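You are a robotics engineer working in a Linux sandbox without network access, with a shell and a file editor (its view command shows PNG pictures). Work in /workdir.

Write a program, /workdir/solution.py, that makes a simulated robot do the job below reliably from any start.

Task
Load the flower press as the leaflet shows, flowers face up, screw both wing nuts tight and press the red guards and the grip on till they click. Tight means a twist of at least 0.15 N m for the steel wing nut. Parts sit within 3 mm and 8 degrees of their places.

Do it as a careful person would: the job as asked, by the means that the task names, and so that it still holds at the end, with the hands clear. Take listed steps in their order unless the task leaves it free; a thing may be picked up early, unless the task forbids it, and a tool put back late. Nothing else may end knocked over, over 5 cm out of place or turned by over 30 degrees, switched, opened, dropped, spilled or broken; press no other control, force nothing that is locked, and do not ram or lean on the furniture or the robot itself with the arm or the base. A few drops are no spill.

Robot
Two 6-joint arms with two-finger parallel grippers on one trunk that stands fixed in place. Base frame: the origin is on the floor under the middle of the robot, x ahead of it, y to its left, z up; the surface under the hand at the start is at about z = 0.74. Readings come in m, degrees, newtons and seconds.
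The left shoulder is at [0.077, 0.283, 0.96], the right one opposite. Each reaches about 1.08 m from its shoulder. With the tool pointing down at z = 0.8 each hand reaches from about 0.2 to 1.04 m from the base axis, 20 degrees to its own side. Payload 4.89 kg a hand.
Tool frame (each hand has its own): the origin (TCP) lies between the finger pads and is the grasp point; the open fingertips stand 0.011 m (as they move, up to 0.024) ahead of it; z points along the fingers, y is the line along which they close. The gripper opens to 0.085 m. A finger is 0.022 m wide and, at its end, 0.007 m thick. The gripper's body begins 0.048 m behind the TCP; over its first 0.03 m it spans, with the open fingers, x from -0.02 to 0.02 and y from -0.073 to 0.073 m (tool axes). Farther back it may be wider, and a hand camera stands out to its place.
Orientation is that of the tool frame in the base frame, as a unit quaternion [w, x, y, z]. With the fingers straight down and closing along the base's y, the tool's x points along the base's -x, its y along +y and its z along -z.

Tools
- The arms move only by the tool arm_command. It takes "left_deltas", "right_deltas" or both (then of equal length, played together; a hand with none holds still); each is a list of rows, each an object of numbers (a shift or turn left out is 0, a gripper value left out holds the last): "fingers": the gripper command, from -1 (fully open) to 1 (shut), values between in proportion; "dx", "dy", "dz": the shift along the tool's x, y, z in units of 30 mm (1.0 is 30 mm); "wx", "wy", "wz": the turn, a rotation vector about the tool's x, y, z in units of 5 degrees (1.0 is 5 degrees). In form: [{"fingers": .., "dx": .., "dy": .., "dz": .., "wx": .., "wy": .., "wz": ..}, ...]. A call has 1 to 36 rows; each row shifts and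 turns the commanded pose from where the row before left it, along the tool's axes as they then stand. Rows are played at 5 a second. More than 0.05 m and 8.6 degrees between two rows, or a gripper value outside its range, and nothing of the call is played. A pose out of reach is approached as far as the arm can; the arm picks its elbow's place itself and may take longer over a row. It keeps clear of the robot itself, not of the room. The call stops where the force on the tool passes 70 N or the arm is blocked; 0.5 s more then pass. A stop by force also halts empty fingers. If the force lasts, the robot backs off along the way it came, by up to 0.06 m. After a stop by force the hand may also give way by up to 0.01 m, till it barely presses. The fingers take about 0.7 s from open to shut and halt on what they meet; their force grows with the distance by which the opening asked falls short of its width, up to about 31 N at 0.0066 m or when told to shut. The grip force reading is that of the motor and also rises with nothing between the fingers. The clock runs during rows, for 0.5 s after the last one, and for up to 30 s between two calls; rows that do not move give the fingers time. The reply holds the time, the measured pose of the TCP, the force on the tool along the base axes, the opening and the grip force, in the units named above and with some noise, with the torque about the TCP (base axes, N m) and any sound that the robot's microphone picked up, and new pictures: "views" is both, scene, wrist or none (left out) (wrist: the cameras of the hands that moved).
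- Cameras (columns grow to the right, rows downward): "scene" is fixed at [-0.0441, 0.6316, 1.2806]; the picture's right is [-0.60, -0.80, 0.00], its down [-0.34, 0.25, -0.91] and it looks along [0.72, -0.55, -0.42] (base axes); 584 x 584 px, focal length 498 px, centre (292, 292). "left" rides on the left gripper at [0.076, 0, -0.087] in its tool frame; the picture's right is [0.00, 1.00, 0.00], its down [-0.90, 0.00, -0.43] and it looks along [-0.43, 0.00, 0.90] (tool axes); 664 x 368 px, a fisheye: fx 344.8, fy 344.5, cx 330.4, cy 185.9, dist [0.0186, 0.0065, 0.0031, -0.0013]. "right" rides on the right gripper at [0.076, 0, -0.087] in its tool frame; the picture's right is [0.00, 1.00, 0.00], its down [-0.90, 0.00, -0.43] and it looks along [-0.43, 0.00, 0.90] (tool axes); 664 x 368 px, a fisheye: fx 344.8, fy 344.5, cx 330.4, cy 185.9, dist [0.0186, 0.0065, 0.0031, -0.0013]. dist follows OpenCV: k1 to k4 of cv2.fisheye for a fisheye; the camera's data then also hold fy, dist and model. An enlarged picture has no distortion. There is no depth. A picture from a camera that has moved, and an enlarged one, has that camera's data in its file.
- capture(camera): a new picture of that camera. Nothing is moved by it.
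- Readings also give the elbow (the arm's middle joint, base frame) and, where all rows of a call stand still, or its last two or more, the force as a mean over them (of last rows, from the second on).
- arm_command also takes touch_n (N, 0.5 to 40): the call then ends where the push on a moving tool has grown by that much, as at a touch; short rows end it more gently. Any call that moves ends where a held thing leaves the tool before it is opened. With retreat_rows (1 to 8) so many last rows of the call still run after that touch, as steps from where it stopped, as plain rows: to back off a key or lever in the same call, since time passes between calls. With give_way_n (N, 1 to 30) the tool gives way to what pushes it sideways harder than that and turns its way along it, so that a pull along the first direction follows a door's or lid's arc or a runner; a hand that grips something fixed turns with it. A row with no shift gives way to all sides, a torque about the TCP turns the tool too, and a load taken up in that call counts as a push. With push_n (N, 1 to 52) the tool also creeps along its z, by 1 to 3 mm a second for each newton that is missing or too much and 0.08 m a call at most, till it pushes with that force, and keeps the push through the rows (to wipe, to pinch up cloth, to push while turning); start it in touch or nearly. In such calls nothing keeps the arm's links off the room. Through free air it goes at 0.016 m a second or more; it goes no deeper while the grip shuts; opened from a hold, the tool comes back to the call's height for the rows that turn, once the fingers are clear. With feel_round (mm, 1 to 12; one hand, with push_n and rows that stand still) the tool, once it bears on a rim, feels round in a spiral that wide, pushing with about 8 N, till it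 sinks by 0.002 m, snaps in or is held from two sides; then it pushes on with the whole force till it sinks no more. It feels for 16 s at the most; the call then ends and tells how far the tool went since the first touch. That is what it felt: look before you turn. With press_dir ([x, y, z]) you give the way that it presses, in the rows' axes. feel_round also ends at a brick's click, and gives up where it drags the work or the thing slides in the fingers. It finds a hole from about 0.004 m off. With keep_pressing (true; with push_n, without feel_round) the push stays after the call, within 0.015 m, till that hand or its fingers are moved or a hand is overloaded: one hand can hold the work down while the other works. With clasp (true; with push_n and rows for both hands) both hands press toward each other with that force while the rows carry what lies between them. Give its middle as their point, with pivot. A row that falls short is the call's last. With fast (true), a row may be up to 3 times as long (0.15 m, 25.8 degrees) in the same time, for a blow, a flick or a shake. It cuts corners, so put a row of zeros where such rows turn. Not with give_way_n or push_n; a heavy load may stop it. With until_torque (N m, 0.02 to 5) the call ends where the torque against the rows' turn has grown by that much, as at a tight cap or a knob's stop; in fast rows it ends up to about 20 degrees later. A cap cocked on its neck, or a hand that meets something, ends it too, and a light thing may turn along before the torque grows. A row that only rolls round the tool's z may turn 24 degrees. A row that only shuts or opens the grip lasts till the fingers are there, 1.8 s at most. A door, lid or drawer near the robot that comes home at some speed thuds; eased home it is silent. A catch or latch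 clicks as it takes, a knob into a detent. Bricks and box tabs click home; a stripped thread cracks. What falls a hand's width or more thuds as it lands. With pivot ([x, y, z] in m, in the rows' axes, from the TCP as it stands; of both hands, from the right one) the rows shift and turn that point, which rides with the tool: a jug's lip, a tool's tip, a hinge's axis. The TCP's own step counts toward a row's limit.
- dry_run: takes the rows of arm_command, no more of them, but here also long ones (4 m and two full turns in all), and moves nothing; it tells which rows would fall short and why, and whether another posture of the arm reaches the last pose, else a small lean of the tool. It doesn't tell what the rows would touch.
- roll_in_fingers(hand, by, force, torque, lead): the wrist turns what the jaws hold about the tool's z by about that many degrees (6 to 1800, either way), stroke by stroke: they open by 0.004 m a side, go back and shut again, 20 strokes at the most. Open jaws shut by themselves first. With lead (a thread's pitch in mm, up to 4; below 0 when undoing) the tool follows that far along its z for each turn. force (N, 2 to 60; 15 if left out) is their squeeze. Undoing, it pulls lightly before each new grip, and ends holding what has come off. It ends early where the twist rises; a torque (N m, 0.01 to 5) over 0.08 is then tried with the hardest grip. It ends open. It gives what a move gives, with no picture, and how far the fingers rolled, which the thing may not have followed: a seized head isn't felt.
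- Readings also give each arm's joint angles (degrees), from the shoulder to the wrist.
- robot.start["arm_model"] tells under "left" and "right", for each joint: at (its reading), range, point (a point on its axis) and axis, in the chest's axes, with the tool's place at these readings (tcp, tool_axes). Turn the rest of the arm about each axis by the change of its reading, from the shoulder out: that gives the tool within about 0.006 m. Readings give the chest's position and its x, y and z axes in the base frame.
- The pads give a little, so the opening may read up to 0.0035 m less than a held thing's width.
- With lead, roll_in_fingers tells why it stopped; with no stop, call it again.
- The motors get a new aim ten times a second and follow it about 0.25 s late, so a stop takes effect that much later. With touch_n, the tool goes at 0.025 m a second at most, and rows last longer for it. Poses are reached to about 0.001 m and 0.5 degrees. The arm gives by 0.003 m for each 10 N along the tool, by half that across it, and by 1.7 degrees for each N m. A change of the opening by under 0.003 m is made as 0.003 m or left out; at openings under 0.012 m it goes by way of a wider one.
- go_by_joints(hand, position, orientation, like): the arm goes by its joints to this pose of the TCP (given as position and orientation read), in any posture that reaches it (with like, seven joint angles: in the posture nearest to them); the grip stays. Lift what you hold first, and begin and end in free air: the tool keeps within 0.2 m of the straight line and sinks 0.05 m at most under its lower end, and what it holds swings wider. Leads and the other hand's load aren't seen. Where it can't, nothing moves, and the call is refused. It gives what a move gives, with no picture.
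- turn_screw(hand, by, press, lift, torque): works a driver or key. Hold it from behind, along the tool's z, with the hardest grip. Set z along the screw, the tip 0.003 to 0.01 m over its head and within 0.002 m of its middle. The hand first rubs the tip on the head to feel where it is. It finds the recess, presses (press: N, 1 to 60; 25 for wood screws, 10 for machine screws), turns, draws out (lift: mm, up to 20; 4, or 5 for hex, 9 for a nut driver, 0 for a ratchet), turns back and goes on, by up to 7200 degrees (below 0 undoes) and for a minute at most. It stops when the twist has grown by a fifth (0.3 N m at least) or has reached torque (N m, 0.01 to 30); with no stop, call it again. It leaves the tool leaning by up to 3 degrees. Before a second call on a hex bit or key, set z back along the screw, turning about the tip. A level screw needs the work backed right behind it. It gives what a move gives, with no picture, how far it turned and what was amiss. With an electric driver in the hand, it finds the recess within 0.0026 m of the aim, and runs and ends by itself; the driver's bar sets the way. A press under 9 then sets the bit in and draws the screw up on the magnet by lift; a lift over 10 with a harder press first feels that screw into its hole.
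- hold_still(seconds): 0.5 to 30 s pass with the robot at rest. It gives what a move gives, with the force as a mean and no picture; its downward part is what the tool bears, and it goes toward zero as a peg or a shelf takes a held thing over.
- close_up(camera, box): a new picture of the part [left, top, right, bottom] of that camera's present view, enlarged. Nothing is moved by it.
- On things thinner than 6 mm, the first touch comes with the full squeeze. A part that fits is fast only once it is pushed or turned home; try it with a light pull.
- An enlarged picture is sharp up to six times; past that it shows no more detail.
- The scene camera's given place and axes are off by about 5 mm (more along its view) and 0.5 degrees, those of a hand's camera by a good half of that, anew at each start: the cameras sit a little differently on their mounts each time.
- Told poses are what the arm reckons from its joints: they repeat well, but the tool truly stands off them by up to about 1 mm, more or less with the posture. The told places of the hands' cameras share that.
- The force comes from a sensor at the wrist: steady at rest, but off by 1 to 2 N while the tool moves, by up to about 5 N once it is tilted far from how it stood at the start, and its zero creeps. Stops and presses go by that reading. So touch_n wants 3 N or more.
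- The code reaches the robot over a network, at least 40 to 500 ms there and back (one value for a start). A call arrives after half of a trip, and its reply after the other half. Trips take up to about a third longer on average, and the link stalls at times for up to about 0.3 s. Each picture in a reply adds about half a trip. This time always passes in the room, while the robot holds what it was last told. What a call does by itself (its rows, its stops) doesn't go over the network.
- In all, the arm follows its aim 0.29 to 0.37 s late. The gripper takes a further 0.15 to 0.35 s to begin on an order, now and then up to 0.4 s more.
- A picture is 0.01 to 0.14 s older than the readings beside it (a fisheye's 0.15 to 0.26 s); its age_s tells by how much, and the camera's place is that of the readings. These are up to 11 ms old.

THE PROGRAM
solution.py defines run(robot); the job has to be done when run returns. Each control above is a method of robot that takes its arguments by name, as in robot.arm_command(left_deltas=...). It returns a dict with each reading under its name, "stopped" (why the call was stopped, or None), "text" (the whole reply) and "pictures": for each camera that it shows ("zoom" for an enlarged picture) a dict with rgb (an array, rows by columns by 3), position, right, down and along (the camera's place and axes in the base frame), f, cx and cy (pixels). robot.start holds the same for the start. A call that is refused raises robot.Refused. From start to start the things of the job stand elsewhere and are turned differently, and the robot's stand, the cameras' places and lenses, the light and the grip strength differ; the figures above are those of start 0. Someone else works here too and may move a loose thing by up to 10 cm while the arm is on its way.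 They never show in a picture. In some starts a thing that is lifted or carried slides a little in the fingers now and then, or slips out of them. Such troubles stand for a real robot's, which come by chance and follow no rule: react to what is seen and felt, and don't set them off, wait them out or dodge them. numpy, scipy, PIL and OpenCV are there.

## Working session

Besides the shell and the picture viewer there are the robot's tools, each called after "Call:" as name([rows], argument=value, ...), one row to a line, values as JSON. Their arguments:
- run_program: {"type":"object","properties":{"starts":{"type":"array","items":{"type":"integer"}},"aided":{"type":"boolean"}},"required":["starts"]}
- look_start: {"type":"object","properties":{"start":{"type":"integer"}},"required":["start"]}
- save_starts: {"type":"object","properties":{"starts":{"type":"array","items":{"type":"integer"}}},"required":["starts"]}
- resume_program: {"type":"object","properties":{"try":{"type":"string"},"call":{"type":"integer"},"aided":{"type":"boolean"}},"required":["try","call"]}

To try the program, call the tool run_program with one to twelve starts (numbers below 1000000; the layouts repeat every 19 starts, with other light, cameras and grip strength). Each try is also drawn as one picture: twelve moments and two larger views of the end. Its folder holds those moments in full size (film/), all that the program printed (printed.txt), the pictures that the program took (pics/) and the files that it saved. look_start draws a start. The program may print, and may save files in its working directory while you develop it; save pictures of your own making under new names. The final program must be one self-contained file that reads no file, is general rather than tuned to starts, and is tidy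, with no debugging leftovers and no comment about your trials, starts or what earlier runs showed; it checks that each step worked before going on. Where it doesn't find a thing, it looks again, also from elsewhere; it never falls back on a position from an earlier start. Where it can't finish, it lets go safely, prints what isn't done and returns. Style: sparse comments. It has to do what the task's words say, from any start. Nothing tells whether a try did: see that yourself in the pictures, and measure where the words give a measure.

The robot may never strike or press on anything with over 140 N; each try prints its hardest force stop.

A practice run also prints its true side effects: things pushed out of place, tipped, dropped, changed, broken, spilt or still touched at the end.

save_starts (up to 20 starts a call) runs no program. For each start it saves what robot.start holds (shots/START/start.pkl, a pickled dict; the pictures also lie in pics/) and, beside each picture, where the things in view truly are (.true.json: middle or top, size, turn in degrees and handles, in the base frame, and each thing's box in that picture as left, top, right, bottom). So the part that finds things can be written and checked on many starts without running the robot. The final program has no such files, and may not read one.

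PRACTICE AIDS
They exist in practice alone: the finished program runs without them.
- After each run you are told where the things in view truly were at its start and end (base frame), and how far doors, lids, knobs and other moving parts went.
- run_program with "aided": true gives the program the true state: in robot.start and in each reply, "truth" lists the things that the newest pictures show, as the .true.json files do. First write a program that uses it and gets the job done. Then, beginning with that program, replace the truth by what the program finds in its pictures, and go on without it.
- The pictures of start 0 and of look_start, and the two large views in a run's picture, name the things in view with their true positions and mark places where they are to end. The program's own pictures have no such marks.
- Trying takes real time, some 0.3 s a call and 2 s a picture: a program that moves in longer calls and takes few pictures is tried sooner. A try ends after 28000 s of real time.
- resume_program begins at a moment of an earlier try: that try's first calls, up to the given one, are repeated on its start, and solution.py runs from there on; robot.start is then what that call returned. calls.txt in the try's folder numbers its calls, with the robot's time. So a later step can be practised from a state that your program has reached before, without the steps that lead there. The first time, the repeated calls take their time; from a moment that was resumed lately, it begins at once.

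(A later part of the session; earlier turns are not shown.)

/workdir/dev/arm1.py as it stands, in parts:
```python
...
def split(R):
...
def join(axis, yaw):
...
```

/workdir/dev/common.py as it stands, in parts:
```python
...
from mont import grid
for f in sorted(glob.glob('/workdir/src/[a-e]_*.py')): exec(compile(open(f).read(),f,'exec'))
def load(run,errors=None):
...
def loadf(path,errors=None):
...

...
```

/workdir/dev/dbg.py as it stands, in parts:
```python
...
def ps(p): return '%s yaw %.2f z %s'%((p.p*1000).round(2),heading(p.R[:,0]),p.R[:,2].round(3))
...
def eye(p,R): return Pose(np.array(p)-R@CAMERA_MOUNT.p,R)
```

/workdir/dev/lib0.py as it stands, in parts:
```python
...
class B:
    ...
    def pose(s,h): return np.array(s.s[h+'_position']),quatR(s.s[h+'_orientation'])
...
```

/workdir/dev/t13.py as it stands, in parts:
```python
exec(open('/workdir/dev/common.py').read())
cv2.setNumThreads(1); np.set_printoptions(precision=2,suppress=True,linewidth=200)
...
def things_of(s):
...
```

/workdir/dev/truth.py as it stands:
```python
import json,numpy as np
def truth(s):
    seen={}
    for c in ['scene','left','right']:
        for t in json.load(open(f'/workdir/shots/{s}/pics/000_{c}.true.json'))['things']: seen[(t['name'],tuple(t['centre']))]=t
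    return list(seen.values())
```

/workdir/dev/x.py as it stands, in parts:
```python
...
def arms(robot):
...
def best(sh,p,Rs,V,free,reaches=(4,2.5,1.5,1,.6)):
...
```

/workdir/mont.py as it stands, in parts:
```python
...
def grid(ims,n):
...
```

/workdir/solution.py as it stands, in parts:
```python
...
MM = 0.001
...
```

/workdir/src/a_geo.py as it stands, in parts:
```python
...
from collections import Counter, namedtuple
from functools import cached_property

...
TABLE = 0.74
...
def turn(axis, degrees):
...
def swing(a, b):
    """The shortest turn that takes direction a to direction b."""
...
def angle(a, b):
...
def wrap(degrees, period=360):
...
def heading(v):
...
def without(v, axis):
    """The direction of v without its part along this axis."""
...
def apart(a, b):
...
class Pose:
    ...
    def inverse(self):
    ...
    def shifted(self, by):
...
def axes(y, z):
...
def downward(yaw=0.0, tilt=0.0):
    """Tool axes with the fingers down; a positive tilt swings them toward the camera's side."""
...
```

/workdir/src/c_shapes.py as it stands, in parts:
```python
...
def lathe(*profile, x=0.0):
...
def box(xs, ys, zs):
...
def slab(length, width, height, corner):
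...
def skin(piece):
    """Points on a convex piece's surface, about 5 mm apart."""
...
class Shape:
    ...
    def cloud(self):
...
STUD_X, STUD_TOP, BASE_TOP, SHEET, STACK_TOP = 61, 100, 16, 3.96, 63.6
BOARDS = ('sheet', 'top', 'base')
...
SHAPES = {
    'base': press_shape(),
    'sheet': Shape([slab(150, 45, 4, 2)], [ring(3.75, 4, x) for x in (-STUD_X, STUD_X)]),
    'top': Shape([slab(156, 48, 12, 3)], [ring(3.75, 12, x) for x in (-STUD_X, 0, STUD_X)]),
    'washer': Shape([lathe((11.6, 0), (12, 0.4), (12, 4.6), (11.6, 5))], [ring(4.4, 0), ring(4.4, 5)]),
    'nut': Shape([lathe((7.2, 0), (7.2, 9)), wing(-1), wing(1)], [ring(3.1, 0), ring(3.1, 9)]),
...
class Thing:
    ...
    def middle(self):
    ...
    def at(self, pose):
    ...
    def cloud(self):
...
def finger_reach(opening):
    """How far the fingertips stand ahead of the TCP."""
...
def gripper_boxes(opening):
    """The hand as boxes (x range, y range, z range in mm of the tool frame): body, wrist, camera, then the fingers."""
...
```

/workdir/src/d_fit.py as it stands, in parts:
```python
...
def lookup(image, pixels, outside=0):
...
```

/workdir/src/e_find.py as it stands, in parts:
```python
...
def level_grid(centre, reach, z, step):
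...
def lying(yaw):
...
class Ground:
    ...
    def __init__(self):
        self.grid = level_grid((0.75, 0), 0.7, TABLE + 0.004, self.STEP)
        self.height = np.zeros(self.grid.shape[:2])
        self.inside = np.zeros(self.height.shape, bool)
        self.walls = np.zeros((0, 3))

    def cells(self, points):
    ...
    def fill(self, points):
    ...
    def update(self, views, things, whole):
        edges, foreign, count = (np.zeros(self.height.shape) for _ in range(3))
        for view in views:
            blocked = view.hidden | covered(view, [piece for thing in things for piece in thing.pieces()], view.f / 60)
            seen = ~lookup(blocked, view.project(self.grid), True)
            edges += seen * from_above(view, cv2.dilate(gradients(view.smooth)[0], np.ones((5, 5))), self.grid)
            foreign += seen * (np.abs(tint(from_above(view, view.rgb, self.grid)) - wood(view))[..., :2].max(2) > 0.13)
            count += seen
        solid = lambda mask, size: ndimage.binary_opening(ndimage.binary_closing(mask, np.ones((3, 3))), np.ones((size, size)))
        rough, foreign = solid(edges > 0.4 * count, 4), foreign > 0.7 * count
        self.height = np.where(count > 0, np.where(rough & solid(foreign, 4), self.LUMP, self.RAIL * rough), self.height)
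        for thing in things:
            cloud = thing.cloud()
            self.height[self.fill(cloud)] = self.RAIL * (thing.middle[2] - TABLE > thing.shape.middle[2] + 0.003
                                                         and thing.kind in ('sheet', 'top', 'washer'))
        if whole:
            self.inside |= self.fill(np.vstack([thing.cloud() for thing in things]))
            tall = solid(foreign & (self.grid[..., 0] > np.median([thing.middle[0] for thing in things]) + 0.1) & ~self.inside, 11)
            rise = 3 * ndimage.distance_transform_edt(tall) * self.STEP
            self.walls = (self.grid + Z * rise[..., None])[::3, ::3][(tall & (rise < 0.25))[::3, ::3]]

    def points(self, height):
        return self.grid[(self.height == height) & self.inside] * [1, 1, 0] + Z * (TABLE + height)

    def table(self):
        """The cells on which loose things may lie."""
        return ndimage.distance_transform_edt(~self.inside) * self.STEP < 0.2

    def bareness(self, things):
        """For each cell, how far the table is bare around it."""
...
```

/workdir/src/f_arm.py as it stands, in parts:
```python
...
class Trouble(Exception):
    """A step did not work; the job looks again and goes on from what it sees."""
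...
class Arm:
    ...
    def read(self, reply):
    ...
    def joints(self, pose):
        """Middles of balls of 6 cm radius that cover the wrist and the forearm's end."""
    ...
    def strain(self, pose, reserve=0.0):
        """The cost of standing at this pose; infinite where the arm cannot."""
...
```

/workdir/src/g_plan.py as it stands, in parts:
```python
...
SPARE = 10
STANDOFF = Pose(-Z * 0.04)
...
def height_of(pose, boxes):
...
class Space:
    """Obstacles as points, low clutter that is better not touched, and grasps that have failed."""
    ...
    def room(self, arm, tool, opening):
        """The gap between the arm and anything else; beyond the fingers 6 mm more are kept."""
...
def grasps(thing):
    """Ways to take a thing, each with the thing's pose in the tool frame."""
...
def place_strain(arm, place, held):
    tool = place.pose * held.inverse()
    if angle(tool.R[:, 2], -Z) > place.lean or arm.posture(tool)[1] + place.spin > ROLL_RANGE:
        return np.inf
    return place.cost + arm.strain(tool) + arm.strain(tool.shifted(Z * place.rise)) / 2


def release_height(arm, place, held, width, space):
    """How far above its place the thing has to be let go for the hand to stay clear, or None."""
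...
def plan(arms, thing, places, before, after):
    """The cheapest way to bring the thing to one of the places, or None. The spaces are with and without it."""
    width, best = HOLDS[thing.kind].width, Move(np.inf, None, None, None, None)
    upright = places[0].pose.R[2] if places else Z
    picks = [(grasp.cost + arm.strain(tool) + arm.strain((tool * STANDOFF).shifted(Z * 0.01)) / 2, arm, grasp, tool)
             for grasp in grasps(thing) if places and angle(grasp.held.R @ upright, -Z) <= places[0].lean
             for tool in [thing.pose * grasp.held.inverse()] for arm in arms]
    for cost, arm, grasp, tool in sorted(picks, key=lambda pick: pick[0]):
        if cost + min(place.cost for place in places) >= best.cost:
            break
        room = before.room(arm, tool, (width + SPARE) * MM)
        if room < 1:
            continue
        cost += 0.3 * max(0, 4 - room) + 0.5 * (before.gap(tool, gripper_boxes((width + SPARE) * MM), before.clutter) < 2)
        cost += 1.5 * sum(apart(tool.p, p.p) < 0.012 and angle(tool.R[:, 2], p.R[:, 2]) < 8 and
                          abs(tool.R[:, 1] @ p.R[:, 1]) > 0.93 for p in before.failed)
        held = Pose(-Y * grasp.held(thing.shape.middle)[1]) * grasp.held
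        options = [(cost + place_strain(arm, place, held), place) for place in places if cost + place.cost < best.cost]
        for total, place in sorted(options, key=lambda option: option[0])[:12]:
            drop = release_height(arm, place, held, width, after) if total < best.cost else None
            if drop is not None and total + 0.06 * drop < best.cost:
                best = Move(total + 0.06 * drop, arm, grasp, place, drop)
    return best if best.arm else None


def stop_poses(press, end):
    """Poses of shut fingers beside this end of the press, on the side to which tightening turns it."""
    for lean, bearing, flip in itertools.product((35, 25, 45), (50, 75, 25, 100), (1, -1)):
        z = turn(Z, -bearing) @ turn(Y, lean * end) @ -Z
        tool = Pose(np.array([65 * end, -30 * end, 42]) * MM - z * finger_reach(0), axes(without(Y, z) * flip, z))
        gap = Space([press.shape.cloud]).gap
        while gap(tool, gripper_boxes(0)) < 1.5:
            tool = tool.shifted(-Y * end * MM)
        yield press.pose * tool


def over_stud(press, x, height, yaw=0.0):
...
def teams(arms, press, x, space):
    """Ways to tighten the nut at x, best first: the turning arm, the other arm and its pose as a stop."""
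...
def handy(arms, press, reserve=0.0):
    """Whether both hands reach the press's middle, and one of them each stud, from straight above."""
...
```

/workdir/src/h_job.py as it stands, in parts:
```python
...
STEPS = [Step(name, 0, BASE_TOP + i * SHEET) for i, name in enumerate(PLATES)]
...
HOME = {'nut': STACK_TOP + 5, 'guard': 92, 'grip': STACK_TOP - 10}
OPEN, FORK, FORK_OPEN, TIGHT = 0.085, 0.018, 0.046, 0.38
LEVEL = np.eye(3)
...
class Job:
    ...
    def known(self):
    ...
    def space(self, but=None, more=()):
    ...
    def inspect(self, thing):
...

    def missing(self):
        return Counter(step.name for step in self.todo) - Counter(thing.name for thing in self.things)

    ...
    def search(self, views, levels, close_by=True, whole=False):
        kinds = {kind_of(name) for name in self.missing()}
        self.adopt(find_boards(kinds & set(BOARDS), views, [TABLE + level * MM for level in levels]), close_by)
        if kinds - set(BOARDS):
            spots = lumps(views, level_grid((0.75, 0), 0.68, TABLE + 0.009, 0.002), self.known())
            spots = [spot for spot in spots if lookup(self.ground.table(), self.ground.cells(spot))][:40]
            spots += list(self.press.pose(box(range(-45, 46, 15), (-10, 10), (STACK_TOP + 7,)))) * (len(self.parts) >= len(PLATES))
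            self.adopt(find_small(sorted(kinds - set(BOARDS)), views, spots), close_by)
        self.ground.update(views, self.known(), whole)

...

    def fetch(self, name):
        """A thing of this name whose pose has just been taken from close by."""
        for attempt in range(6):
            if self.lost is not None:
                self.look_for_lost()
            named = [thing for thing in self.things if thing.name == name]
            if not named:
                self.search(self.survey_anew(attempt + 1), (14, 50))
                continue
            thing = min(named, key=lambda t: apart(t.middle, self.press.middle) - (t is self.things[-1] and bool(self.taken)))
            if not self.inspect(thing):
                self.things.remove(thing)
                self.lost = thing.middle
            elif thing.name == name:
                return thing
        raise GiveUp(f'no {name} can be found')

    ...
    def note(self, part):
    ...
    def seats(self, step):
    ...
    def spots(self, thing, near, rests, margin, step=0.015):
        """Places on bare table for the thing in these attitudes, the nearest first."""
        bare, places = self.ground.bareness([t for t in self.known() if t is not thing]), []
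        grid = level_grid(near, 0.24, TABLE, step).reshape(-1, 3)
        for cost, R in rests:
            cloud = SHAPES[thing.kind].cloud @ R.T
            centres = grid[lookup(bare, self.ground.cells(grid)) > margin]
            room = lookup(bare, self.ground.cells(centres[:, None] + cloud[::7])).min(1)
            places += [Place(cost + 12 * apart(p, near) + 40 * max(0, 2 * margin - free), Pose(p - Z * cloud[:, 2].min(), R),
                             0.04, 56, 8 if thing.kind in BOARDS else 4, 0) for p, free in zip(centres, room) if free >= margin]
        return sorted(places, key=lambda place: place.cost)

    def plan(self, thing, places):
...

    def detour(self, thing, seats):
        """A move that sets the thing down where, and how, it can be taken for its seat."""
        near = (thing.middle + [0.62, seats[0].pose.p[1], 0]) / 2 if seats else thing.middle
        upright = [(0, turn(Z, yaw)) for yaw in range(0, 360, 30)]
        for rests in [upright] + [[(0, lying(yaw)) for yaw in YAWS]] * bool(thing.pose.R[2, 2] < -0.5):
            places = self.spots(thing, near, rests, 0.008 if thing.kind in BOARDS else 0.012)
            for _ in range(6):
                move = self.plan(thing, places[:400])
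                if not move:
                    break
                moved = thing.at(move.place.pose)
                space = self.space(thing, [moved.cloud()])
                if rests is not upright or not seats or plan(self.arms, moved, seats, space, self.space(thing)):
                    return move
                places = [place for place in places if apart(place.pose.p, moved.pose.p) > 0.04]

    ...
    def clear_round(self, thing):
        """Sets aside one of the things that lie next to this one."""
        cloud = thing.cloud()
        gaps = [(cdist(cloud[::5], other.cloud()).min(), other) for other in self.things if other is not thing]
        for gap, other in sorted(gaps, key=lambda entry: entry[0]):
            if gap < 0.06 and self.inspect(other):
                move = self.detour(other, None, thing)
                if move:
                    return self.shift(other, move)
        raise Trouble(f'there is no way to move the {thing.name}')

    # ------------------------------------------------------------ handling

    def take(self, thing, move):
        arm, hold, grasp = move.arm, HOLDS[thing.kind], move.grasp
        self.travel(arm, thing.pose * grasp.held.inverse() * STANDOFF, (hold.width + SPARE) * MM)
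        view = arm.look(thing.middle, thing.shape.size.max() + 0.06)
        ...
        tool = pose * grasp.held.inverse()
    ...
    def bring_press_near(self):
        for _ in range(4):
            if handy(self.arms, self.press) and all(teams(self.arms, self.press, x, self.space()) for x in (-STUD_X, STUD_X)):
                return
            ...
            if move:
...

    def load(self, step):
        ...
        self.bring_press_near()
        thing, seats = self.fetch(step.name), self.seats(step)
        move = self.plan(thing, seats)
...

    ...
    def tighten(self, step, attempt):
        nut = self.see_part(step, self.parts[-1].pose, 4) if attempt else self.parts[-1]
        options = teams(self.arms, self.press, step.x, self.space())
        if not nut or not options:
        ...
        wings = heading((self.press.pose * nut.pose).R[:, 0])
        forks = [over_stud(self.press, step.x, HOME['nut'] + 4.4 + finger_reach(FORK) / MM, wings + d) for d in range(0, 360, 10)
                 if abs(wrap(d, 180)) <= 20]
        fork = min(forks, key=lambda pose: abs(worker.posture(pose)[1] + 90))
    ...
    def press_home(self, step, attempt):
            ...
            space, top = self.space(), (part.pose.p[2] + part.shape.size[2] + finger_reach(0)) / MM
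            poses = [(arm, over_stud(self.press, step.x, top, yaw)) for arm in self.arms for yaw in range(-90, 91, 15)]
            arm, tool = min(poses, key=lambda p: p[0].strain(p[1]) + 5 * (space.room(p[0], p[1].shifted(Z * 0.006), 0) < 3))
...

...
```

```bash
cd /workdir && python3 - <<'E'
s=open('src/h_job.py').read()
s=s.replace('''    def detour(self, thing, seats):
        """A move that sets the thing down where, and how, it can be taken for its seat."""
        near = (thing.middle + [0.62, seats[0].pose.p[1], 0]) / 2 if seats else thing.middle
''','''    def detour(self, thing, seats=None, avoid=None):
        """A move that sets the thing down where, and how, it can be taken for its seat, or away from another thing."""
        near = (thing.middle + [0.62, seats[0].pose.p[1], 0]) / 2 if seats else thing.middle
''')
s=s.replace('''            for _ in range(6):
                move = self.plan(thing, places[:400])''','''            if avoid:
                points = avoid.cloud()[::5]
                places = [p for p in places[:3000] if cdist(p.pose(thing.shape.points[::5]), points).min() > 0.07]
            for _ in range(6):
                move = self.plan(thing, places[:400])''')
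s=s.replace("move = self.detour(other, None, thing)","move = self.detour(other, avoid=thing)")
s=s.replace("""            spots = [spot for spot in spots if lookup(self.ground.table(), self.ground.cells(spot))][:40]
""","""            spots = [spot for spot in spots if lookup(self.ground.table, self.ground.cells(spot))][:40]
""")
open('src/h_job.py','w').write(s)
s=open('src/e_find.py').read()
s=s.replace('''    def table(self):
        """The cells on which loose things may lie."""
        return ndimage.distance_transform_edt(~self.inside) * self.STEP < 0.2

''','')
s=s.replace('''        self.walls = np.zeros((0, 3))
''','''        self.table, self.walls = self.inside.copy(), np.zeros((0, 3))
''')
s=s.replace('''            rise = 3 * ndimage''','''            self.table = (ndimage.distance_transform_edt(~self.inside) * self.STEP < 0.22) & ~ndimage.maximum_filter(
                solid(foreign, 11) & ~self.inside, 7)
            rise = 3 * ndimage''')
open('src/e_find.py','w').write(s)
s=open('dev/common.py').read().replace("[a-e]_*.py","[a-h]_*.py"); open('dev/common.py','w').write(s)
E
cat > dev/t14.py <<'E'
exec(open('/workdir/dev/t13.py').read().split("if __name__")[0])
import multiprocessing as mp
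class Fake:
    start={'pictures':{'left':{},'right':{}}}
    for n,y in (('left',.5),('right',-.5)): start.update({n+'_orientation':[0,0,1,0],n+'_position':[.5,y,1.],n+'_contact_force':[0]*3,n+'_moment':[0]*3,n+'_grip_width':.085})
def desc(m,t):
    tool=t.pose*m.grasp.held.inverse(); T=m.place.pose*m.grasp.held.inverse()
    return '%s%.1f/%.0f>%.0f%s'%(m.arm.name[0],m.cost,angle(tool.R[:,2],-Z),angle(T.R[:,2],-Z),'d%d'%m.drop if m.drop>8 else '')
def job(s):
    T,err=things_of(s); V=[v for v in loadf(f'data/{s}.pkl',err) if v.tag=='survey']
    j=Job(Fake); j.press=[t for t in T if t.kind=='base'][0]; j.things=[t for t in T if t.kind!='base']; j.ground.update(V,T,True); del V
    j.press.pose=Pose([*j.press.pose.p[:2],.74],turn(Z,heading(j.press.pose.R[:,0])))
    for t in j.things:
        tr=min(truth(s),key=lambda r:apart(r['centre'],t.middle))
        if t.kind in ('nut','guard','grip'):
            a=t.pose.R[:,2]; R=swing(a,Z if t.kind=='guard' else without(a,Z))@t.pose.R
            if t.kind=='nut': R=swing(R[:,0],without(R[:,0],Z))@R
            t.pose=Pose([*t.middle[:2],.74+{'nut':.0072,'guard':.008,'grip':.014}[t.kind]],R)*Pose(-t.shape.middle)
        else:
            if tr['tilt']<1: t.pose=Pose(t.pose.p,swing(t.pose.R[:,2],Z)@t.pose.R)
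            t.pose=t.pose.shifted(Z*max(tr['centre'][2]-t.middle[2],.74-t.cloud()[:,2].min()))
    o=[]; t0=time.time(); j.inspect=lambda t:True; j.see_press=lambda:None
    def shift(t,m):
        o.append('[%s %s %.0fmm %.0fdeg]'%(t.name[:3],desc(m,t),apart(t.pose.p,m.place.pose.p)*1e3,wrap(heading(t.pose.R[:,0])-heading(m.place.pose.R[:,0]))) if t.kind in BOARDS else '[%s]'%desc(m,t)); t.pose=m.place.pose
    j.shift=shift
    try:
      for step in STEPS:
        for k in range(5):
            j.bring_press_near()
            named=[t for t in j.things if t.name==step.name]
            if not named: o.append(step.name[:3]+'-none'); break
            t=min(named,key=lambda t:apart(t.middle,j.press.middle)-(k and t is last)); last=t; seats=j.seats(step); m=j.plan(t,seats)
            if m:
                if m.cost>1.2 or m.drop>8: o.append(step.name[:3]+':'+desc(m,t))
                j.things.remove(t); p=t.at(j.press.pose.inverse()*m.place.pose); p.step=step
                if step.name in HOME: p.pose.p[2]=HOME[step.name]*MM
                j.note(p); break
            m=j.detour(t,seats)
            if m: shift(t,m)
            else: j.clear_round(t)
        else: o.append('FAIL '+step.name)
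    except Trouble as e: o.append('TROUBLE %s'%e)
    print(s,'%.0fs'%(time.time()-t0),*o,flush=True)
if __name__=='__main__': mp.Pool(2).map(job,list(map(int,sys.argv[1:])) or range(19),1)
E
OMP_NUM_THREADS=1 timeout 550 python3 dev/t14.py 2>&1 | tail -30
```

```text
0 3s TROUBLE there is no way to move the base
1 7s [bas l2.1/10>10 22mm 0deg] div:l2.2/10>10 [r2.3/35>55] [r1.7/35>55] gri:r1.6/35>55
2 6s [bas l3.3/20>20 81mm 0deg] div:l2.7/14>15d12 div:l1.3/15>0 was:l1.6/18>10 [r3.3/35>55] [r3.0/35>55] nut:l1.4/0>0 gri:r1.9/37>55
3 5s yel:r1.2/0>0 div:l2.0/7>7 TROUBLE there is no way to move the nut
4 6s [bas l4.7/20>20 63mm 60deg] div:l1.4/0>0 div:l1.3/0>0 yel:r1.5/0>0 div:l1.8/17>10 [r3.0/35>55] TROUBLE there is no way to move the nut
5 6s [bas r3.4/20>20 54mm 15deg] div:l3.6/20>20 yel:r2.4/0>0 div:l1.4/0>0 pur:r1.4/14>0 div:l1.3/5>10 was-none [r0.7/0>0] TROUBLE there is no way to move the nut
7 2s [div l5.2/13>13 200mm 111deg] [l0.5/0>0] TROUBLE there is no way to move the base
6 5s div:l1.8/0>0 yel:r1.2/0>0 div:l1.6/0>0 div:l1.5/0>0 pur:r2.1/8>8 top:l2.7/35>35 TROUBLE there is no way to move the nut
8 2s TROUBLE there is no way to move the yellow
9 7s [bas l2.6/20>20 36mm 15deg] div:l1.2/0>0 pin:r1.8/0>0 yel:r1.9/0>0 blu:r1.4/5>10 pur:r1.6/5>10 top:l1.6/0>0 [r2.3/35>55] [l2.4/35>55] TROUBLE there is no way to move the grip
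10 6s [bas r6.3/45>45 100mm -30deg] div:l1.5/10>10 yel:l3.9/10>10d10 pur:r2.3/13>13 [r3.1/35>55] [r2.0/35>55] gri:l1.8/35>55
11 7s div:l1.2/7>0 pur:r2.1/7>7 div:l1.2/6>0 [r2.5/35>55] [r2.4/35>55] gri:l1.8/35>55
12 7s [bas r2.1/20>20 58mm 0deg] div:r1.6/0>0 div:l1.7/10>10 div:l1.9/0>0 div:l1.9/14>10 was-none [r3.2/35>55] [r2.5/35>55] gri:r1.8/35>55
13 5s [bas l2.3/10>10 20mm 0deg] div:l1.4/0>0 top:l2.3/25>10 [r0.7/0>0] TROUBLE there is no way to move the nut
14 7s div:l1.4/4>0 [r2.1/35>55] [r2.3/55>35] gri:l1.7/37>55
15 8s [top r3.2/7>0 185mm -102deg] [div l2.7/0>0 120mm 63deg] TROUBLE there is no way to move the base
17 2s [bas l5.3/45>45 184mm 0deg] div:l1.4/0>0 pin:r1.4/0>0 TROUBLE there is no way to move the divider
16 8s div:l2.2/0>0d14 [top r2.8/0>0 106mm -31deg] div:l1.7/0>0 pur:r1.3/6>0 div:l1.8/7>7 [r2.6/35>55] [r2.1/35>55] gua-none gri-none
18 8s [bas l2.2/20>20 41mm 0deg] div:l1.3/0>0 [l2.4/35>55] [r2.6/35>55] TROUBLE there is no way to move the grip
```

```bash
cd /workdir && python3 - <<'E'
s=open('dev/t14.py').read()
s=s.replace("    except Trouble as e: o.append('TROUBLE %s'%e)\n","""    except Trouble as e:
        o.append('TROUBLE %s'%e)
        if 'base' in str(e):
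            t=j.press; o+=['\\n   handy',handy(j.arms,t),[len(teams(j.arms,t,x,j.space())) for x in (-61,61)]]
            yaw=heading(t.pose.R[:,0]); P=j.spots(t,t.pose.p,[(abs(d)/40,turn(Z,yaw+d)) for d in range(-90,91,15)],.005,.01); o+=['spots',len(P),'handy',sum(handy(j.arms,t.at(p.pose),.008) for p in P)]
        else: o+=['\\n   spots',len(j.spots(t,(t.middle+[.62,0,0])/2,[(0,np.eye(3))],.012))]
        w=HOLDS[t.kind].width; sp=j.space(); D={}
        for g in grasps(t):
            tool=t.pose*g.held.inverse()
            for a in j.arms:
                if a.strain(tool)<np.inf:
                    b=gripper_boxes((w+10)*MM); k=(a.name[0],round(angle(tool.R[:,2],-Z)),int(np.sign(tool.R[2,0])))
                    r=(round(sp.room(a,tool,(w+10)*MM),1),round(sp.gap(tool,b[3:]),1),round(min(sp.gap(tool,b[:3]),height_of(tool,b[:3]))),round((a.joints(tool)[:,2].min()-.8)*1e3)); D[k]=max(D.get(k,(-99,)),r)
        o+=[ps(t.pose),'\\n   ',' '.join('%s%d%+d:%g,%g,%g,%g'%(*k,*v) for k,v in sorted(D.items(),key=lambda kv:-kv[1][0])[:8])]
""").replace("    print(s,'%.0fs'%(time.time()-t0),*o,flush=True)","    print(s,'%.0fs'%(time.time()-t0),*(o if len(sys.argv)==1 else o[max(0,[i for i,x in enumerate(o+['TROUBLE']) if 'TROUBLE' in str(x)][0]-3):]),flush=True)")
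open('dev/t14.py','w').write(s)
E
OMP_NUM_THREADS=1 timeout 550 python3 dev/t14.py 0 3 4 5 6 7 8 9 13 15 17 18 2>&1 | tail -50
```

```text
3 5s yel:r1.2/0>0 div:l2.0/7>7 TROUBLE there is no way to move the nut 
   spots 144 [618.26  22.23 747.2 ] yaw -60.83 z [-0.87 -0.49 -0.  ] 
    l0+1:2.6,2.6,12,137 l0-1:2.6,2.6,12,137 r0-1:2.6,2.6,12,137 l10+1:2.4,2.4,20,136 l10-1:2.4,2.4,20,136 l20+1:2.4,2.4,25,129 l20-1:2.4,2.4,25,129 l35+1:2.4,2.4,25,108
0 6s TROUBLE there is no way to move the base 
   handy True [0, 18] spots 372 handy 372 [791.13  42.98 740.  ] yaw 54.73 z [0. 0. 1.] 
    l20+1:5.1,5.1,14,132 l45+1:5.1,5.1,13,92 l55+1:5.1,5.1,18,67 r20+1:5.1,5.1,14,132 r45+1:5.1,5.1,13,81 r55+1:5.1,5.1,18,35 l10+1:3,5.1,9,139 r10+1:3,5.1,9,139
4 6s yel:r1.5/0>0 div:l1.8/17>10 [r3.0/35>55] TROUBLE there is no way to move the nut 
   spots 79 [ 704.61 -375.76  747.2 ] yaw 80.37 z [ 0.99 -0.17 -0.  ] 
    r0+1:5.4,5.4,25,137 r10+1:5.4,5.4,25,136 r10-1:5.4,5.4,25,136 r20+1:5.4,5.4,25,129 r20-1:5.4,5.4,25,129 r35+1:5.4,5.4,25,108 r35-1:5.4,5.4,25,108 r45+1:5.4,5.4,25,88
5 6s div:l1.3/5>10 was-none [r0.7/0>0] TROUBLE there is no way to move the nut 
   spots 44 [ 684.96 -149.69  747.2 ] yaw 110.66 z [0.94 0.35 0.  ] 
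    l0-1:5.4,5.4,25,137 r0-1:5.4,5.4,25,137 l10+1:5.4,5.4,25,136 r10+1:5.4,5.4,25,136 l10-1:5.4,5.4,25,136 r10-1:5.4,5.4,25,136 l20+1:5.4,5.4,25,129 r20+1:5.4,5.4,25,129
7 4s [div l5.2/13>13 200mm 111deg] [l0.5/0>0] TROUBLE there is no way to move the base 
   handy False [1, 0] spots 89 handy 1 [861.55  42.12 740.  ] yaw 2.79 z [0. 0. 1.] 
    l20+1:5.1,5.1,14,132 r20+1:5.1,5.1,14,132 l45+1:5.1,5.1,13,74 r45+1:5.1,5.1,13,74 l10+1:3,5.1,9,139 r10+1:3,5.1,9,139 l0+0:0.1,5.1,6,140 r0+0:0.1,5.1,6,140
6 5s div:l1.5/0>0 pur:r2.1/8>8 top:l2.7/35>35 TROUBLE there is no way to move the nut 
   spots 97 [ 677.91 -181.45  747.2 ] yaw 96.33 z [ 0.99  0.11 -0.  ] 
    l0-1:5.4,5.4,25,137 r0-1:5.4,5.4,25,137 l10+1:5.4,5.4,25,136 r10+1:5.4,5.4,25,136 l10-1:5.4,5.4,25,136 r10-1:5.4,5.4,25,136 r20+1:5.4,5.4,25,129 l20-1:5.4,5.4,25,129
8 4s TROUBLE there is no way to move the yellow 
   spots 0 [ 729.2  -211.23  750.  ] yaw 1.35 z [-0.  0.  1.] 
    r0-1:0,0,25,144 l0-1:0,0,25,144 r10+1:0,0,25,143 l10-1:0,0,25,143 r10-1:0,0,25,143 r20+1:0,0,25,136 l20-1:0,0,25,136 r20-1:0,0,25,136
9 7s top:l1.6/0>0 [r2.3/35>55] [l2.4/35>55] TROUBLE there is no way to move the grip 
   spots 125 [702.13 125.69 754.  ] yaw 87.57 z [ 1.   -0.04  0.  ] 
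    r12+1:5.3,5.3,16,142 r16+1:5.3,5.3,24,141 r23+1:5.3,5.3,25,134 r37+1:5.3,5.3,25,113 r46+1:5.3,5.3,25,90 r56+1:5.3,5.3,25,41 l12-1:5.3,5.3,16,142 r12-1:5.3,5.3,16,142
13 5s div:l1.4/0>0 top:l2.3/25>10 [r0.7/0>0] TROUBLE there is no way to move the nut 
   spots 124 [672.32  48.11 747.2 ] yaw 24.28 z [ 0.41 -0.91 -0.  ] 
    l35+1:2.6,2.6,25,108 r35+1:2.6,2.6,25,108 l35-1:2.6,2.6,25,108 r35-1:2.6,2.6,25,108 l45+1:2.6,2.6,25,88 r45+1:2.6,2.6,25,88 r55+1:2.6,2.6,20,63 l55+1:2.6,2.6,20,45
17 3s [bas l5.3/45>45 184mm 0deg] div:l1.4/0>0 pin:r1.4/0>0 TROUBLE there is no way to move the divider 
   spots 0 [887.28 165.58 750.  ] yaw 2.27 z [0. 0. 1.] 
    l0+1:0,0,25,144 l10+1:0,0,25,143 l10-1:0,0,25,143 l20-1:0,0,25,136 l35-1:0,0,21,115 r20+1:0,0,8,136 r35+1:0,0,13,115 l45-1:-5.4,0,1,74
15 11s [top r3.2/7>0 185mm -102deg] [div l2.7/0>0 120mm 63deg] TROUBLE there is no way to move the base 
   handy True [0, 19] spots 181 handy 181 [761.21   6.5  740.  ] yaw 44.51 z [0. 0. 1.] 
    l20+1:5.1,5.1,14,132 r20+1:5.1,5.1,14,132 l45+1:5.1,5.1,13,92 l55+1:5.1,5.1,24,67 r45+1:5.1,5.1,13,76 r55+1:5.1,5.1,24,30 l10+1:3,5.1,9,139 r10+1:3,5.1,9,139
18 10s div:l1.3/0>0 [l2.4/35>55] [r2.6/35>55] TROUBLE there is no way to move the grip 
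   spots 185 [600.49  72.24 754.  ] yaw 79.73 z [ 0.98 -0.18 -0.  ] 
    r16+1:5.3,5.3,25,141 r16-1:5.3,5.3,25,141 r23+1:5.3,5.3,25,134 r23-1:5.3,5.3,25,134 r37+1:5.3,5.3,25,113 r37-1:5.3,5.3,25,113 r46+1:5.3,5.3,25,93 r56+1:5.3,5.3,25,54
```

```bash
cd /workdir && python3 - <<'E'
s=open('src/e_find.py').read()
a=s.index("        if whole:\n");b=s.index("    def points(self")
s=s[:a]+'''        if whole:
            cloud, foreign = np.vstack([thing.cloud() for thing in things]), solid(foreign, 11)
            among = self.fill(cloud)
            self.inside |= self.fill(box(*np.stack([cloud.min(0), cloud.max(0)], 1)) / MM) & ~foreign | among
            tall = foreign & ~among & (self.grid[..., 0] > np.median([thing.middle[0] for thing in things]) + 0.1)
            self.table = among | (ndimage.distance_transform_edt(~among) * self.STEP < 0.22) & ~ndimage.maximum_filter(foreign, 7)
            rise = 3 * ndimage.distance_transform_edt(tall) * self.STEP
            self.walls = (self.grid + Z * rise[..., None])[::3, ::3][(tall & (rise < 0.25))[::3, ::3]]

'''+s[b:]
open('src/e_find.py','w').write(s)

s=open('src/g_plan.py').read()
a=s.index("def stop_poses(")
s=s[:a]+'''def over_press(press, x, height, R=downward()):
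    return Pose(press.pose([x * MM, 0, height * MM]), R)


def stop_poses(press, end):
    """Poses of shut fingers beside this end of the press, on the side to which tightening turns it."""
    gap = Space([press.shape.cloud]).gap
    for lean, bearing, flip in itertools.product((25, 35, 45), (0, 25, 50, 75, 100), (1, -1)):
        z = turn(Z, -bearing) @ turn(Y, lean * end) @ -Z
        tool = Pose(np.array([65 * end, -30 * end, 42]) * MM - z * finger_reach(0), axes(without(Y, z) * flip, z))
        while gap(tool, gripper_boxes(0)) < 1.5:
            tool = tool.shifted(-Y * end * MM)
        yield (abs(lean - 35) + abs(bearing - 50) / 2) / 40, press.pose * tool


def teams(arms, press, x, space):
    """Ways to tighten the nut at x, best first: the turning arm, the other arm and its pose as a stop."""
    found, low, high = [], over_press(press, x, 95), over_press(press, x, 140)
    rings = [(56, z) for z in range(70, 340, 10)] + [(100, z) for z in range(163, 215, 10)]
    swept = Space([lathe(*rings) + press.pose([x * MM, 0, 0])])
    for (cost, stop), (worker, helper) in itertools.product(stop_poses(press, -np.sign(x)), (arms, arms[::-1])):
        gap = min(cdist(helper.joints(stop), worker.joints(low)).min() / MM - 120, 2 * swept.room(helper, stop, 0) + 10)
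        cost += worker.strain(high) + helper.strain(stop) + helper.strain(stop * STANDOFF) + max(0, 70 - gap) / 20
        if cost < np.inf and gap > 30 and space.room(helper, stop, 0) >= 1:
            found.append((cost, worker, helper, stop))
    return [team[1:] for team in sorted(found, key=lambda team: team[0])]


def handy(arms, press, reserve=0.0):
    """Whether both hands reach the press's middle, and one of them each stud from straight above."""
    reaches = lambda arm, *where: arm.strain(over_press(press, *where), reserve) < np.inf
    leaning = [turn(press.pose.R[:, 1], lean) @ downward() for lean in (0, 20, -20)]
    return (all(any(reaches(arm, x, 140) for arm in arms) for x in (-STUD_X, 0, STUD_X)) and
            all(any(reaches(arm, 0, 135, R) for R in leaning) for arm in arms))
'''
s=s.replace('''        for total, place in sorted(options, key=lambda option: option[0])[:12]:
            drop = release_height(arm, place, held, width, after) if total < best.cost else None
''','''        for total, place in sorted(options, key=lambda option: option[0])[:60]:
            drop = release_height(arm, place, held, width, after) if total < best.cost else None
''')
s=s.replace('''    tool = place.pose * held.inverse()
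    for drop in range(place.drop + 1):
        raised = tool.shifted(Z * drop * MM)
        if height_of(raised, gripper_boxes(width * MM)) > 0 and all(
                space.room(arm, raised, opening * MM) >= 1 for opening in (width, width + SPARE)):
            return drop
''','''    def clear(drop):
        tool = place.pose.shifted(Z * drop * MM) * held.inverse()
        return height_of(tool, gripper_boxes(width * MM)) > 0 and all(
            space.room(arm, tool, opening * MM) >= 1 for opening in (width + SPARE, width))

    return next(filter(clear, range(place.drop + 1))) if clear(place.drop) else None
''')
open('src/g_plan.py','w').write(s)
s=open('src/h_job.py').read()
s=s.replace("over_stud(self.press, step.x, HOME['nut'] + 4.4 + finger_reach(FORK) / MM, wings + d) for d in range(0, 360, 10)\n                 if abs(wrap(d, 180)) <= 20]","over_press(self.press, step.x, HOME['nut'] + 4.4 + finger_reach(FORK) / MM, downward(wings + d))\n                 for d in range(0, 360, 10) if abs(wrap(d, 180)) <= 20]")
s=s.replace("over_stud(self.press, step.x, top, yaw))","over_press(self.press, step.x, top, downward(yaw)))")
s=s.replace("8 if thing.kind in BOARDS else 4, 0)","8 if thing.kind in BOARDS else 5, 0)")
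s=s.replace('''            thing = min(named, key=lambda t: apart(t.middle, self.press.middle) - (t is self.things[-1] and bool(self.taken)))
''','''            thing = self.choose(named, step)
''')
s=s.replace('''    def fetch(self, name):
        """A thing of this name whose pose has just been taken from close by."""
''','''    def choose(self, things, step):
        """The one that was last handled, else the one that is easiest to bring to the step's seat."""
        def effort(thing):
            move = self.plan(thing, self.seats(step)) if len(things) > 1 else None
            return (move.cost if move else 20) + 3 * apart(thing.middle, self.press.middle)

        return self.taken[0] if self.taken and self.taken[0] in things else min(things, key=effort)

    def fetch(self, step):
        """A thing for this step whose pose has just been taken from close by."""
        name = step.name
''')
s=s.replace("self.fetch(step.name)","self.fetch(step)")
open('src/h_job.py','w').write(s)
s=open('dev/t14.py').read()
s=s.replace("t=min(named,key=lambda t:apart(t.middle,j.press.middle)-(k and t is last)); last=t;","t=j.choose(named,step); j.taken=(t,None);")
open('dev/t14.py','w').write(s)
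E
OMP_NUM_THREADS=1 timeout 550 python3 dev/t14.py 0 3 4 5 6 7 8 9 13 15 17 18 2>&1 | tail -50
```

```text
0 14s div:l1.4/0>0 [bas l2.3/20>20 20mm 0deg] [bas l2.4/10>10 20mm 0deg] TROUBLE there is no way to move the nut 
   spots 208 [624.6  85.7 747.2] yaw 70.43 z [ 0.94 -0.34  0.  ] 
    l0+1:0,0,25,137 r0+1:0,0,25,137 l10+1:0,0,25,136 r10+1:0,0,25,136 l10-1:0,0,25,136 r10-1:0,0,25,136 l20+1:0,0,25,129 r20+1:0,0,25,129
3 15s [r2.0/35>55] nut:l1.5/0>0 gri:r1.7/37>55
4 12s div:l1.8/17>10 was:l1.3/10>10 [r2.9/35>55] TROUBLE there is no way to move the nut 
   spots 143 [ 704.61 -375.76  747.2 ] yaw 80.37 z [ 0.99 -0.17 -0.  ] 
    r0+1:5.4,5.4,25,137 r10+1:5.4,5.4,25,136 r10-1:5.4,5.4,25,136 r20+1:5.4,5.4,25,129 r20-1:5.4,5.4,25,129 r35+1:5.4,5.4,25,108 r35-1:5.4,5.4,25,108 r45+1:5.4,5.4,25,88
5 12s div:l3.6/20>20 was-none [r0.7/0>0] TROUBLE there is no way to move the nut 
   spots 44 [ 684.96 -149.69  747.2 ] yaw 110.66 z [0.94 0.35 0.  ] 
    l0-1:5.4,5.4,25,137 r0-1:5.4,5.4,25,137 l10+1:5.4,5.4,25,136 r10+1:5.4,5.4,25,136 l10-1:5.4,5.4,25,136 r10-1:5.4,5.4,25,136 l20+1:5.4,5.4,25,129 r20+1:5.4,5.4,25,129
6 14s pur:r2.1/8>8 div:l1.5/0>0 top:l2.7/35>35 TROUBLE there is no way to move the nut 
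   spots 126 [ 677.91 -181.45  747.2 ] yaw 96.33 z [ 0.99  0.11 -0.  ] 
    l0-1:5.4,5.4,25,137 r0-1:5.4,5.4,25,137 l10+1:5.4,5.4,25,136 r10+1:5.4,5.4,25,136 l10-1:5.4,5.4,25,136 r10-1:5.4,5.4,25,136 r20+1:5.4,5.4,25,129 l20-1:5.4,5.4,25,129
7 18s [r2.3/35>55] [r3.0/35>55] gri:r3.0/35>55
8 13s [r2.1/35>55] [r2.3/35>55] gri:r2.0/35>55
9 14s pur:r1.9/5>10 [r1.9/35>55] [l2.4/35>55] TROUBLE there is no way to move the grip 
   spots 222 [702.13 125.69 754.  ] yaw 87.57 z [ 1.   -0.04  0.  ] 
    r12+1:5.3,5.3,12,142 r16+1:5.3,5.3,20,141 r23+1:5.3,5.3,25,134 r37+1:5.3,5.3,25,112 r46+1:5.3,5.3,25,90 r56+1:5.3,5.3,25,41 l12-1:5.3,5.3,12,142 r12-1:5.3,5.3,12,142
15 17s [bas l2.2/20>20 36mm 0deg] [bas r2.2/10>10 36mm 0deg] TROUBLE there is no way to move the nut 
   spots 202 [627.81   5.52 747.2 ] yaw 62.32 z [ 0.89 -0.46  0.  ] 
    r55+1:5.4,5.4,17,57 r45+1:5.1,5.1,25,88 l10-1:4.4,4.4,18,136 r10-1:4.4,4.4,18,136 r10+1:4.1,4.4,10,136 r20+1:3.5,3.5,20,128 l20-1:3.5,3.5,25,128 r20-1:3.5,3.5,25,128
13 23s top:r2.2/23>0 [r2.3/35>55] gri:r1.7/37>55
17 11s div:l1.9/5>10 yel:r1.3/0>0 div:l2.5/10>10 TROUBLE there is no way to move the divider 
   spots 4 [887.28 165.58 750.  ] yaw 2.27 z [0. 0. 1.] 
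    l0+1:0,0,25,144 l10+1:0,0,25,143 l10-1:0,0,25,143 l20-1:0,0,25,136 l35-1:0,0,25,115 r35-1:0,0,25,115 l45-1:0,0,13,74 r45-1:0,0,13,79
18 14s div:l1.3/0>0 [l2.3/35>55] [r2.6/35>55] TROUBLE there is no way to move the grip 
   spots 248 [600.49  72.24 754.  ] yaw 79.73 z [ 0.98 -0.18 -0.  ] 
    r12-1:5.3,5.3,25,142 r16+1:5.3,5.3,25,141 r16-1:5.3,5.3,25,141 r23+1:5.3,5.3,25,134 r23-1:5.3,5.3,25,134 r37+1:5.3,5.3,25,113 r37-1:5.3,5.3,25,113 r46+1:5.3,5.3,25,93
```

```bash
cd /workdir && python3 - <<'E'
s=open('src/g_plan.py').read()
a=s.index("def stop_poses(");b=s.index("def handy(")
s=s[:a]+'''@cache
def stop_poses(end):
    """Costs and poses of shut fingers beside this end of the stack, on the side to which tightening turns it."""
    found, gap = [], Space([skin(slab(157, 48.5, STACK_TOP, 2)) + Z, SHAPES['base'].cloud + Z]).gap
    for lean, bearing, roll in itertools.product((25, 35, 45), range(-25, 126, 25), range(0, 360, 45)):
        z = turn(Z, -bearing) @ turn(Y, lean * end) @ -Z
        tool = Pose(np.array([65 * end, -30 * end, 42]) * MM - z * finger_reach(0), axes(without(Y, z), z) @ turn(Z, roll))
        while gap(tool.shifted(Z), gripper_boxes(0)) < 1.5:
            tool = tool.shifted(-Y * end * MM)
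        slack = abs(tool(Z * finger_reach(0))[1]) / MM - 33
        found.append(((abs(lean - 35) + abs(bearing - 50) / 2) / 40 + slack / 6, tool))
    return found


def teams(arms, press, x, space, reserve=0.0):
    """Ways to tighten the nut at x, best first: the turning arm, the other arm and its pose as a stop."""
    found, low, high = [], over_press(press, x, 95), over_press(press, x, 140)
    rings = [(56, z) for z in range(70, 340, 10)] + [(100, z) for z in range(163, 215, 10)]
    swept = Space([lathe(*rings) + press.pose([x * MM, 0, 0])])
    for (cost, stop), (worker, helper) in itertools.product(stop_poses(-np.sign(x)), (arms, arms[::-1])):
        stop = press.pose * stop
        cost += worker.strain(high, reserve) + helper.strain(stop, reserve) + helper.strain(stop * STANDOFF, reserve)
        if cost < np.inf:
            gap = min(cdist(helper.joints(stop), worker.joints(low)).min() / MM - 120, 2 * swept.room(helper, stop, 0) + 20)
            found += [(cost + max(0, 60 - gap) / 15, worker, helper, stop)] * bool(gap > 30)
    return (team[1:] for team in sorted(found, key=lambda team: team[0]) if space.room(team[2], team[3], 0) >= 1)


'''+s[b:]
open('src/g_plan.py','w').write(s)
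s=open('src/a_geo.py').read().replace("import cached_property","import cache, cached_property"); open('src/a_geo.py','w').write(s)
s=open('src/h_job.py').read()
a=s.index("    def detour(");b=s.index("    # ------------------------------------------------------------ handling")
s=s[:a]+'''    def onward(self, thing, places, leads_on, tries=6):
        """The best move to one of the places from which the work can go on."""
        for _ in range(tries):
            move = self.plan(thing, places[:400])
            if not move or leads_on(thing.at(move.place.pose)):
                return move
            places = [place for place in places if apart(place.pose.p, move.place.pose.p) > 0.02]

    def detour(self, thing, seats):
        """A move that sets the thing down where, and how, it is easier to bring to its seat."""
        near = (thing.middle + [0.62, seats[0].pose.p[1], 0]) / 2
        margin = 0.008 if thing.kind in BOARDS else 0.012
        seatable = lambda moved: plan(self.arms, moved, seats, self.space(thing, [moved.cloud()]), self.space(thing))
        move = self.onward(thing, self.spots(thing, near, [(0, turn(Z, yaw)) for yaw in YAWS], margin), seatable)
        if move or thing.kind in BOARDS:
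            return move
        places = self.spots(thing, near, [(0, lying(yaw)) for yaw in (-130, -90, -50)], 0.02)
        return self.plan(thing, [place for place in places if apart(place.pose.p, thing.pose.p) > 0.03][:400])

    def workable(self, press, reserve=0.0):
        space = self.space(self.press)
        return handy(self.arms, press, reserve) and all(any(teams(self.arms, press, x, space, reserve)) for x in (-STUD_X, STUD_X))

    def nearer_press(self):
        """A move that brings the press within easy reach."""
        press, yaw = self.press, heading(self.press.pose.R[:, 0])
        places = self.spots(press, press.pose.p, [(abs(d) / 40, turn(Z, yaw + d)) for d in range(-90, 91, 15)], 0.005, 0.01)
        places = list(itertools.islice((p for p in places if handy(self.arms, press.at(p.pose), 0.008)), 400))
        return self.onward(press, places, lambda moved: self.workable(moved, 0.008), 12)

    def clear_round(self, thing):
        """Sets aside one of the things that lie next to this one."""
        points = thing.cloud()[::3]
        gaps = [(cdist(points, other.cloud()).min(), other) for other in self.things if other is not thing]
        for other in [other for gap, other in sorted(gaps, key=lambda entry: entry[0]) if gap < 0.06]:
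            if not self.confirm(other):
                return
            rests = [(0, turn(Z, yaw) @ (other.pose.R if other.kind in HOME else LEVEL)) for yaw in YAWS]
            places = (place for place in self.spots(other, other.middle, rests, 0.008)
                      if cdist(place.pose(other.shape.points[::5]), points).min() > 0.07)
            move = self.plan(other, list(itertools.islice(places, 400)))
            if move:
                return self.shift(other, move)
        raise Trouble(f'there is no way to move the {thing.name}')

'''+s[b:]
s=s.replace('''            if not self.inspect(thing):
                self.things.remove(thing)
                self.lost = thing.middle
            elif thing.name == name:
                return thing
''','''            if self.confirm(thing) and thing.name == name:
                return thing
''')
s=s.replace('''    def missing(self):''','''    def confirm(self, thing):
        """Looks at a known thing from close by, and forgets it if it is not there."""
        middle = thing.middle
        if not self.inspect(thing):
            self.things.remove(thing)
            self.lost = middle
        return thing in self.things

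    def missing(self):''')
s=s.replace("if handy(self.arms, self.press) and all(teams(self.arms, self.press, x, self.space()) for x in (-STUD_X, STUD_X)):","if self.workable(self.press):")
s=s.replace("options = teams(self.arms, self.press, step.x, self.space())","options = list(teams(self.arms, self.press, step.x, self.space(self.press)))")
s=s.replace("grid = level_grid(near, 0.24, TABLE, step)","grid = level_grid(near, 0.3, TABLE, step)")
open('src/h_job.py','w').write(s)
s=open('dev/t14.py').read()
s=s.replace("len(teams(j.arms,t,x,j.space()))","len(list(teams(j.arms,t,x,j.space(t))))").replace("o+=[ps(t.pose),","o+=[ps(t.pose),[(k.name,(k.middle*1e3).round()) for k in j.known() if k is not t and cdist(k.cloud(),t.cloud()).min()<.02],")
open('dev/t14.py','w').write(s)
E
OMP_NUM_THREADS=1 timeout 550 python3 dev/t14.py 2>&1 | tail -50
```

```text
0 11s pin:r2.3/10>10d10 yel:r1.2/0>0 div:l1.4/0>0 TROUBLE there is no way to move the nut 
   spots 272 [624.6  85.7 747.2] yaw 70.43 z [ 0.94 -0.34  0.  ] [] 
    l0+1:0,0,25,137 r0+1:0,0,25,137 l10+1:0,0,25,136 r10+1:0,0,25,136 l10-1:0,0,25,136 r10-1:0,0,25,136 l20+1:0,0,25,129 r20+1:0,0,25,129
1 18s div:l2.2/10>10 top:r1.2/6>0 [r1.0/0>0] [r1.0/0>0] [r0.9/0>0] [r1.1/0>0] [r0.9/0>0] FAIL nut [r2.3/35>55] gri:r1.6/35>55
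2 13s [bas l3.3/20>20 81mm 0deg] div:l1.3/15>0 div:l2.6/14>15d9 was:l1.6/18>10 [r3.0/35>55] [r2.9/35>55] nut:l1.3/0>0 gri:r1.9/37>55
3 16s yel:r1.2/0>0 div:l2.0/7>7 [r3.1/35>55] nut:l1.3/0>0 [r2.0/35>55] nut:l1.5/0>0 gri:r1.7/37>55
4 15s [bas l4.7/20>20 63mm 60deg] div:l1.4/0>0 yel:r1.5/0>0 div:l1.3/0>0 div:l1.8/17>10 was:l1.3/10>10 [r2.9/35>55] [r1.4/0>0] [r2.1/35>55] gri:l1.9/35>55
5 14s [bas r3.4/20>20 54mm 15deg] yel:r2.4/0>0 div:l1.4/0>0 div:l1.3/5>10 pur:r1.8/14>0 div:l3.6/20>20 was-none [r2.3/0>0] [r2.7/35>55] [r2.8/35>55] gri:l1.9/37>55
6 18s div:l1.7/10>10 yel:r1.2/0>0 div:l1.6/0>0 pur:r2.1/8>8 div:l1.5/0>0 top:l2.7/35>35 [r2.1/0>0] [r2.4/35>55] [r2.8/55>35] gri:r1.9/37>55
7 15s [bas l3.5/20>20 45mm -15deg] pin:r1.6/0>0 yel:r1.6/0>0 pur:r2.4/13>13 div:l3.1/0>16d16 top:l1.3/11>0 [r2.7/35>55] [r2.7/35>55] gri:r2.4/35>55
8 15s [top r4.0/0>0 181mm 87deg] [r2.1/35>55] [r2.3/35>55] gri:r2.0/35>55
9 15s [bas l2.9/20>20 45mm 15deg] div:l1.2/0>0 pin:r1.7/0>0 yel:r1.7/0>0 blu:r1.3/5>10 pur:r1.4/5>10 top:r1.3/0>0 [r1.9/35>55] [l2.4/35>55] [l1.8/10>10] gri:l1.8/35>55
10 11s [bas r6.3/45>45 90mm -30deg] pin:r1.2/0>0 yel:l3.9/10>10d10 div:l1.5/10>10 pur:r2.4/13>13 [r2.8/35>55] [r1.8/35>55] gri:l1.8/35>55
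11 14s div:l1.2/7>0 pur:r2.1/7>7 div:l1.2/6>0 [r2.5/35>55] [r2.4/35>55] gri:l1.8/35>55
12 21s div:r1.6/0>0 div:l1.9/10>10 div:l2.2/10>10 div:l2.0/23>20 was-none [r3.0/35>55] [r2.6/35>55] gri:r1.8/35>55
13 11s [bas l2.3/10>10 20mm 0deg] div:l1.4/0>0 top:l2.3/25>10 [l2.7/20>20] [l2.0/35>55] [r2.5/35>55] gri:r1.8/35>55
15 11s [l1.0/0>0] [r1.8/35>55] [r2.4/35>55] gri:r1.9/35>55
14 12s div:l1.4/4>0 [r2.1/35>55] [r2.3/55>35] gri:l1.7/37>55
17 8s [bas r5.3/20>20 198mm 0deg] div:l2.7/0>0 pin:r1.3/0>0 div:l1.9/5>10 yel:r1.3/0>0 div:l2.5/10>10 TROUBLE there is no way to move the divider 
   spots 4 [887.28 165.58 750.  ] yaw 2.27 z [0. 0. 1.] [] 
    l0+1:0,0,25,144 l10+1:0,0,25,143 l10-1:0,0,25,143 l20-1:0,0,25,136 l35-1:0,0,25,115 r35-1:0,0,25,115 l45-1:0,0,13,74 r45-1:0,0,13,79
16 12s [top r2.8/0>0 106mm -31deg] div:l1.7/0>0 div:l1.4/0>0 pur:r1.3/6>0 div:l1.8/7>7 [r2.6/35>55] [r2.1/35>55] gua-none gri-none
18 11s div:l1.3/0>0 [l2.3/35>55] [r2.6/35>55] [l1.3/0>1] gri:l2.0/35>55
```

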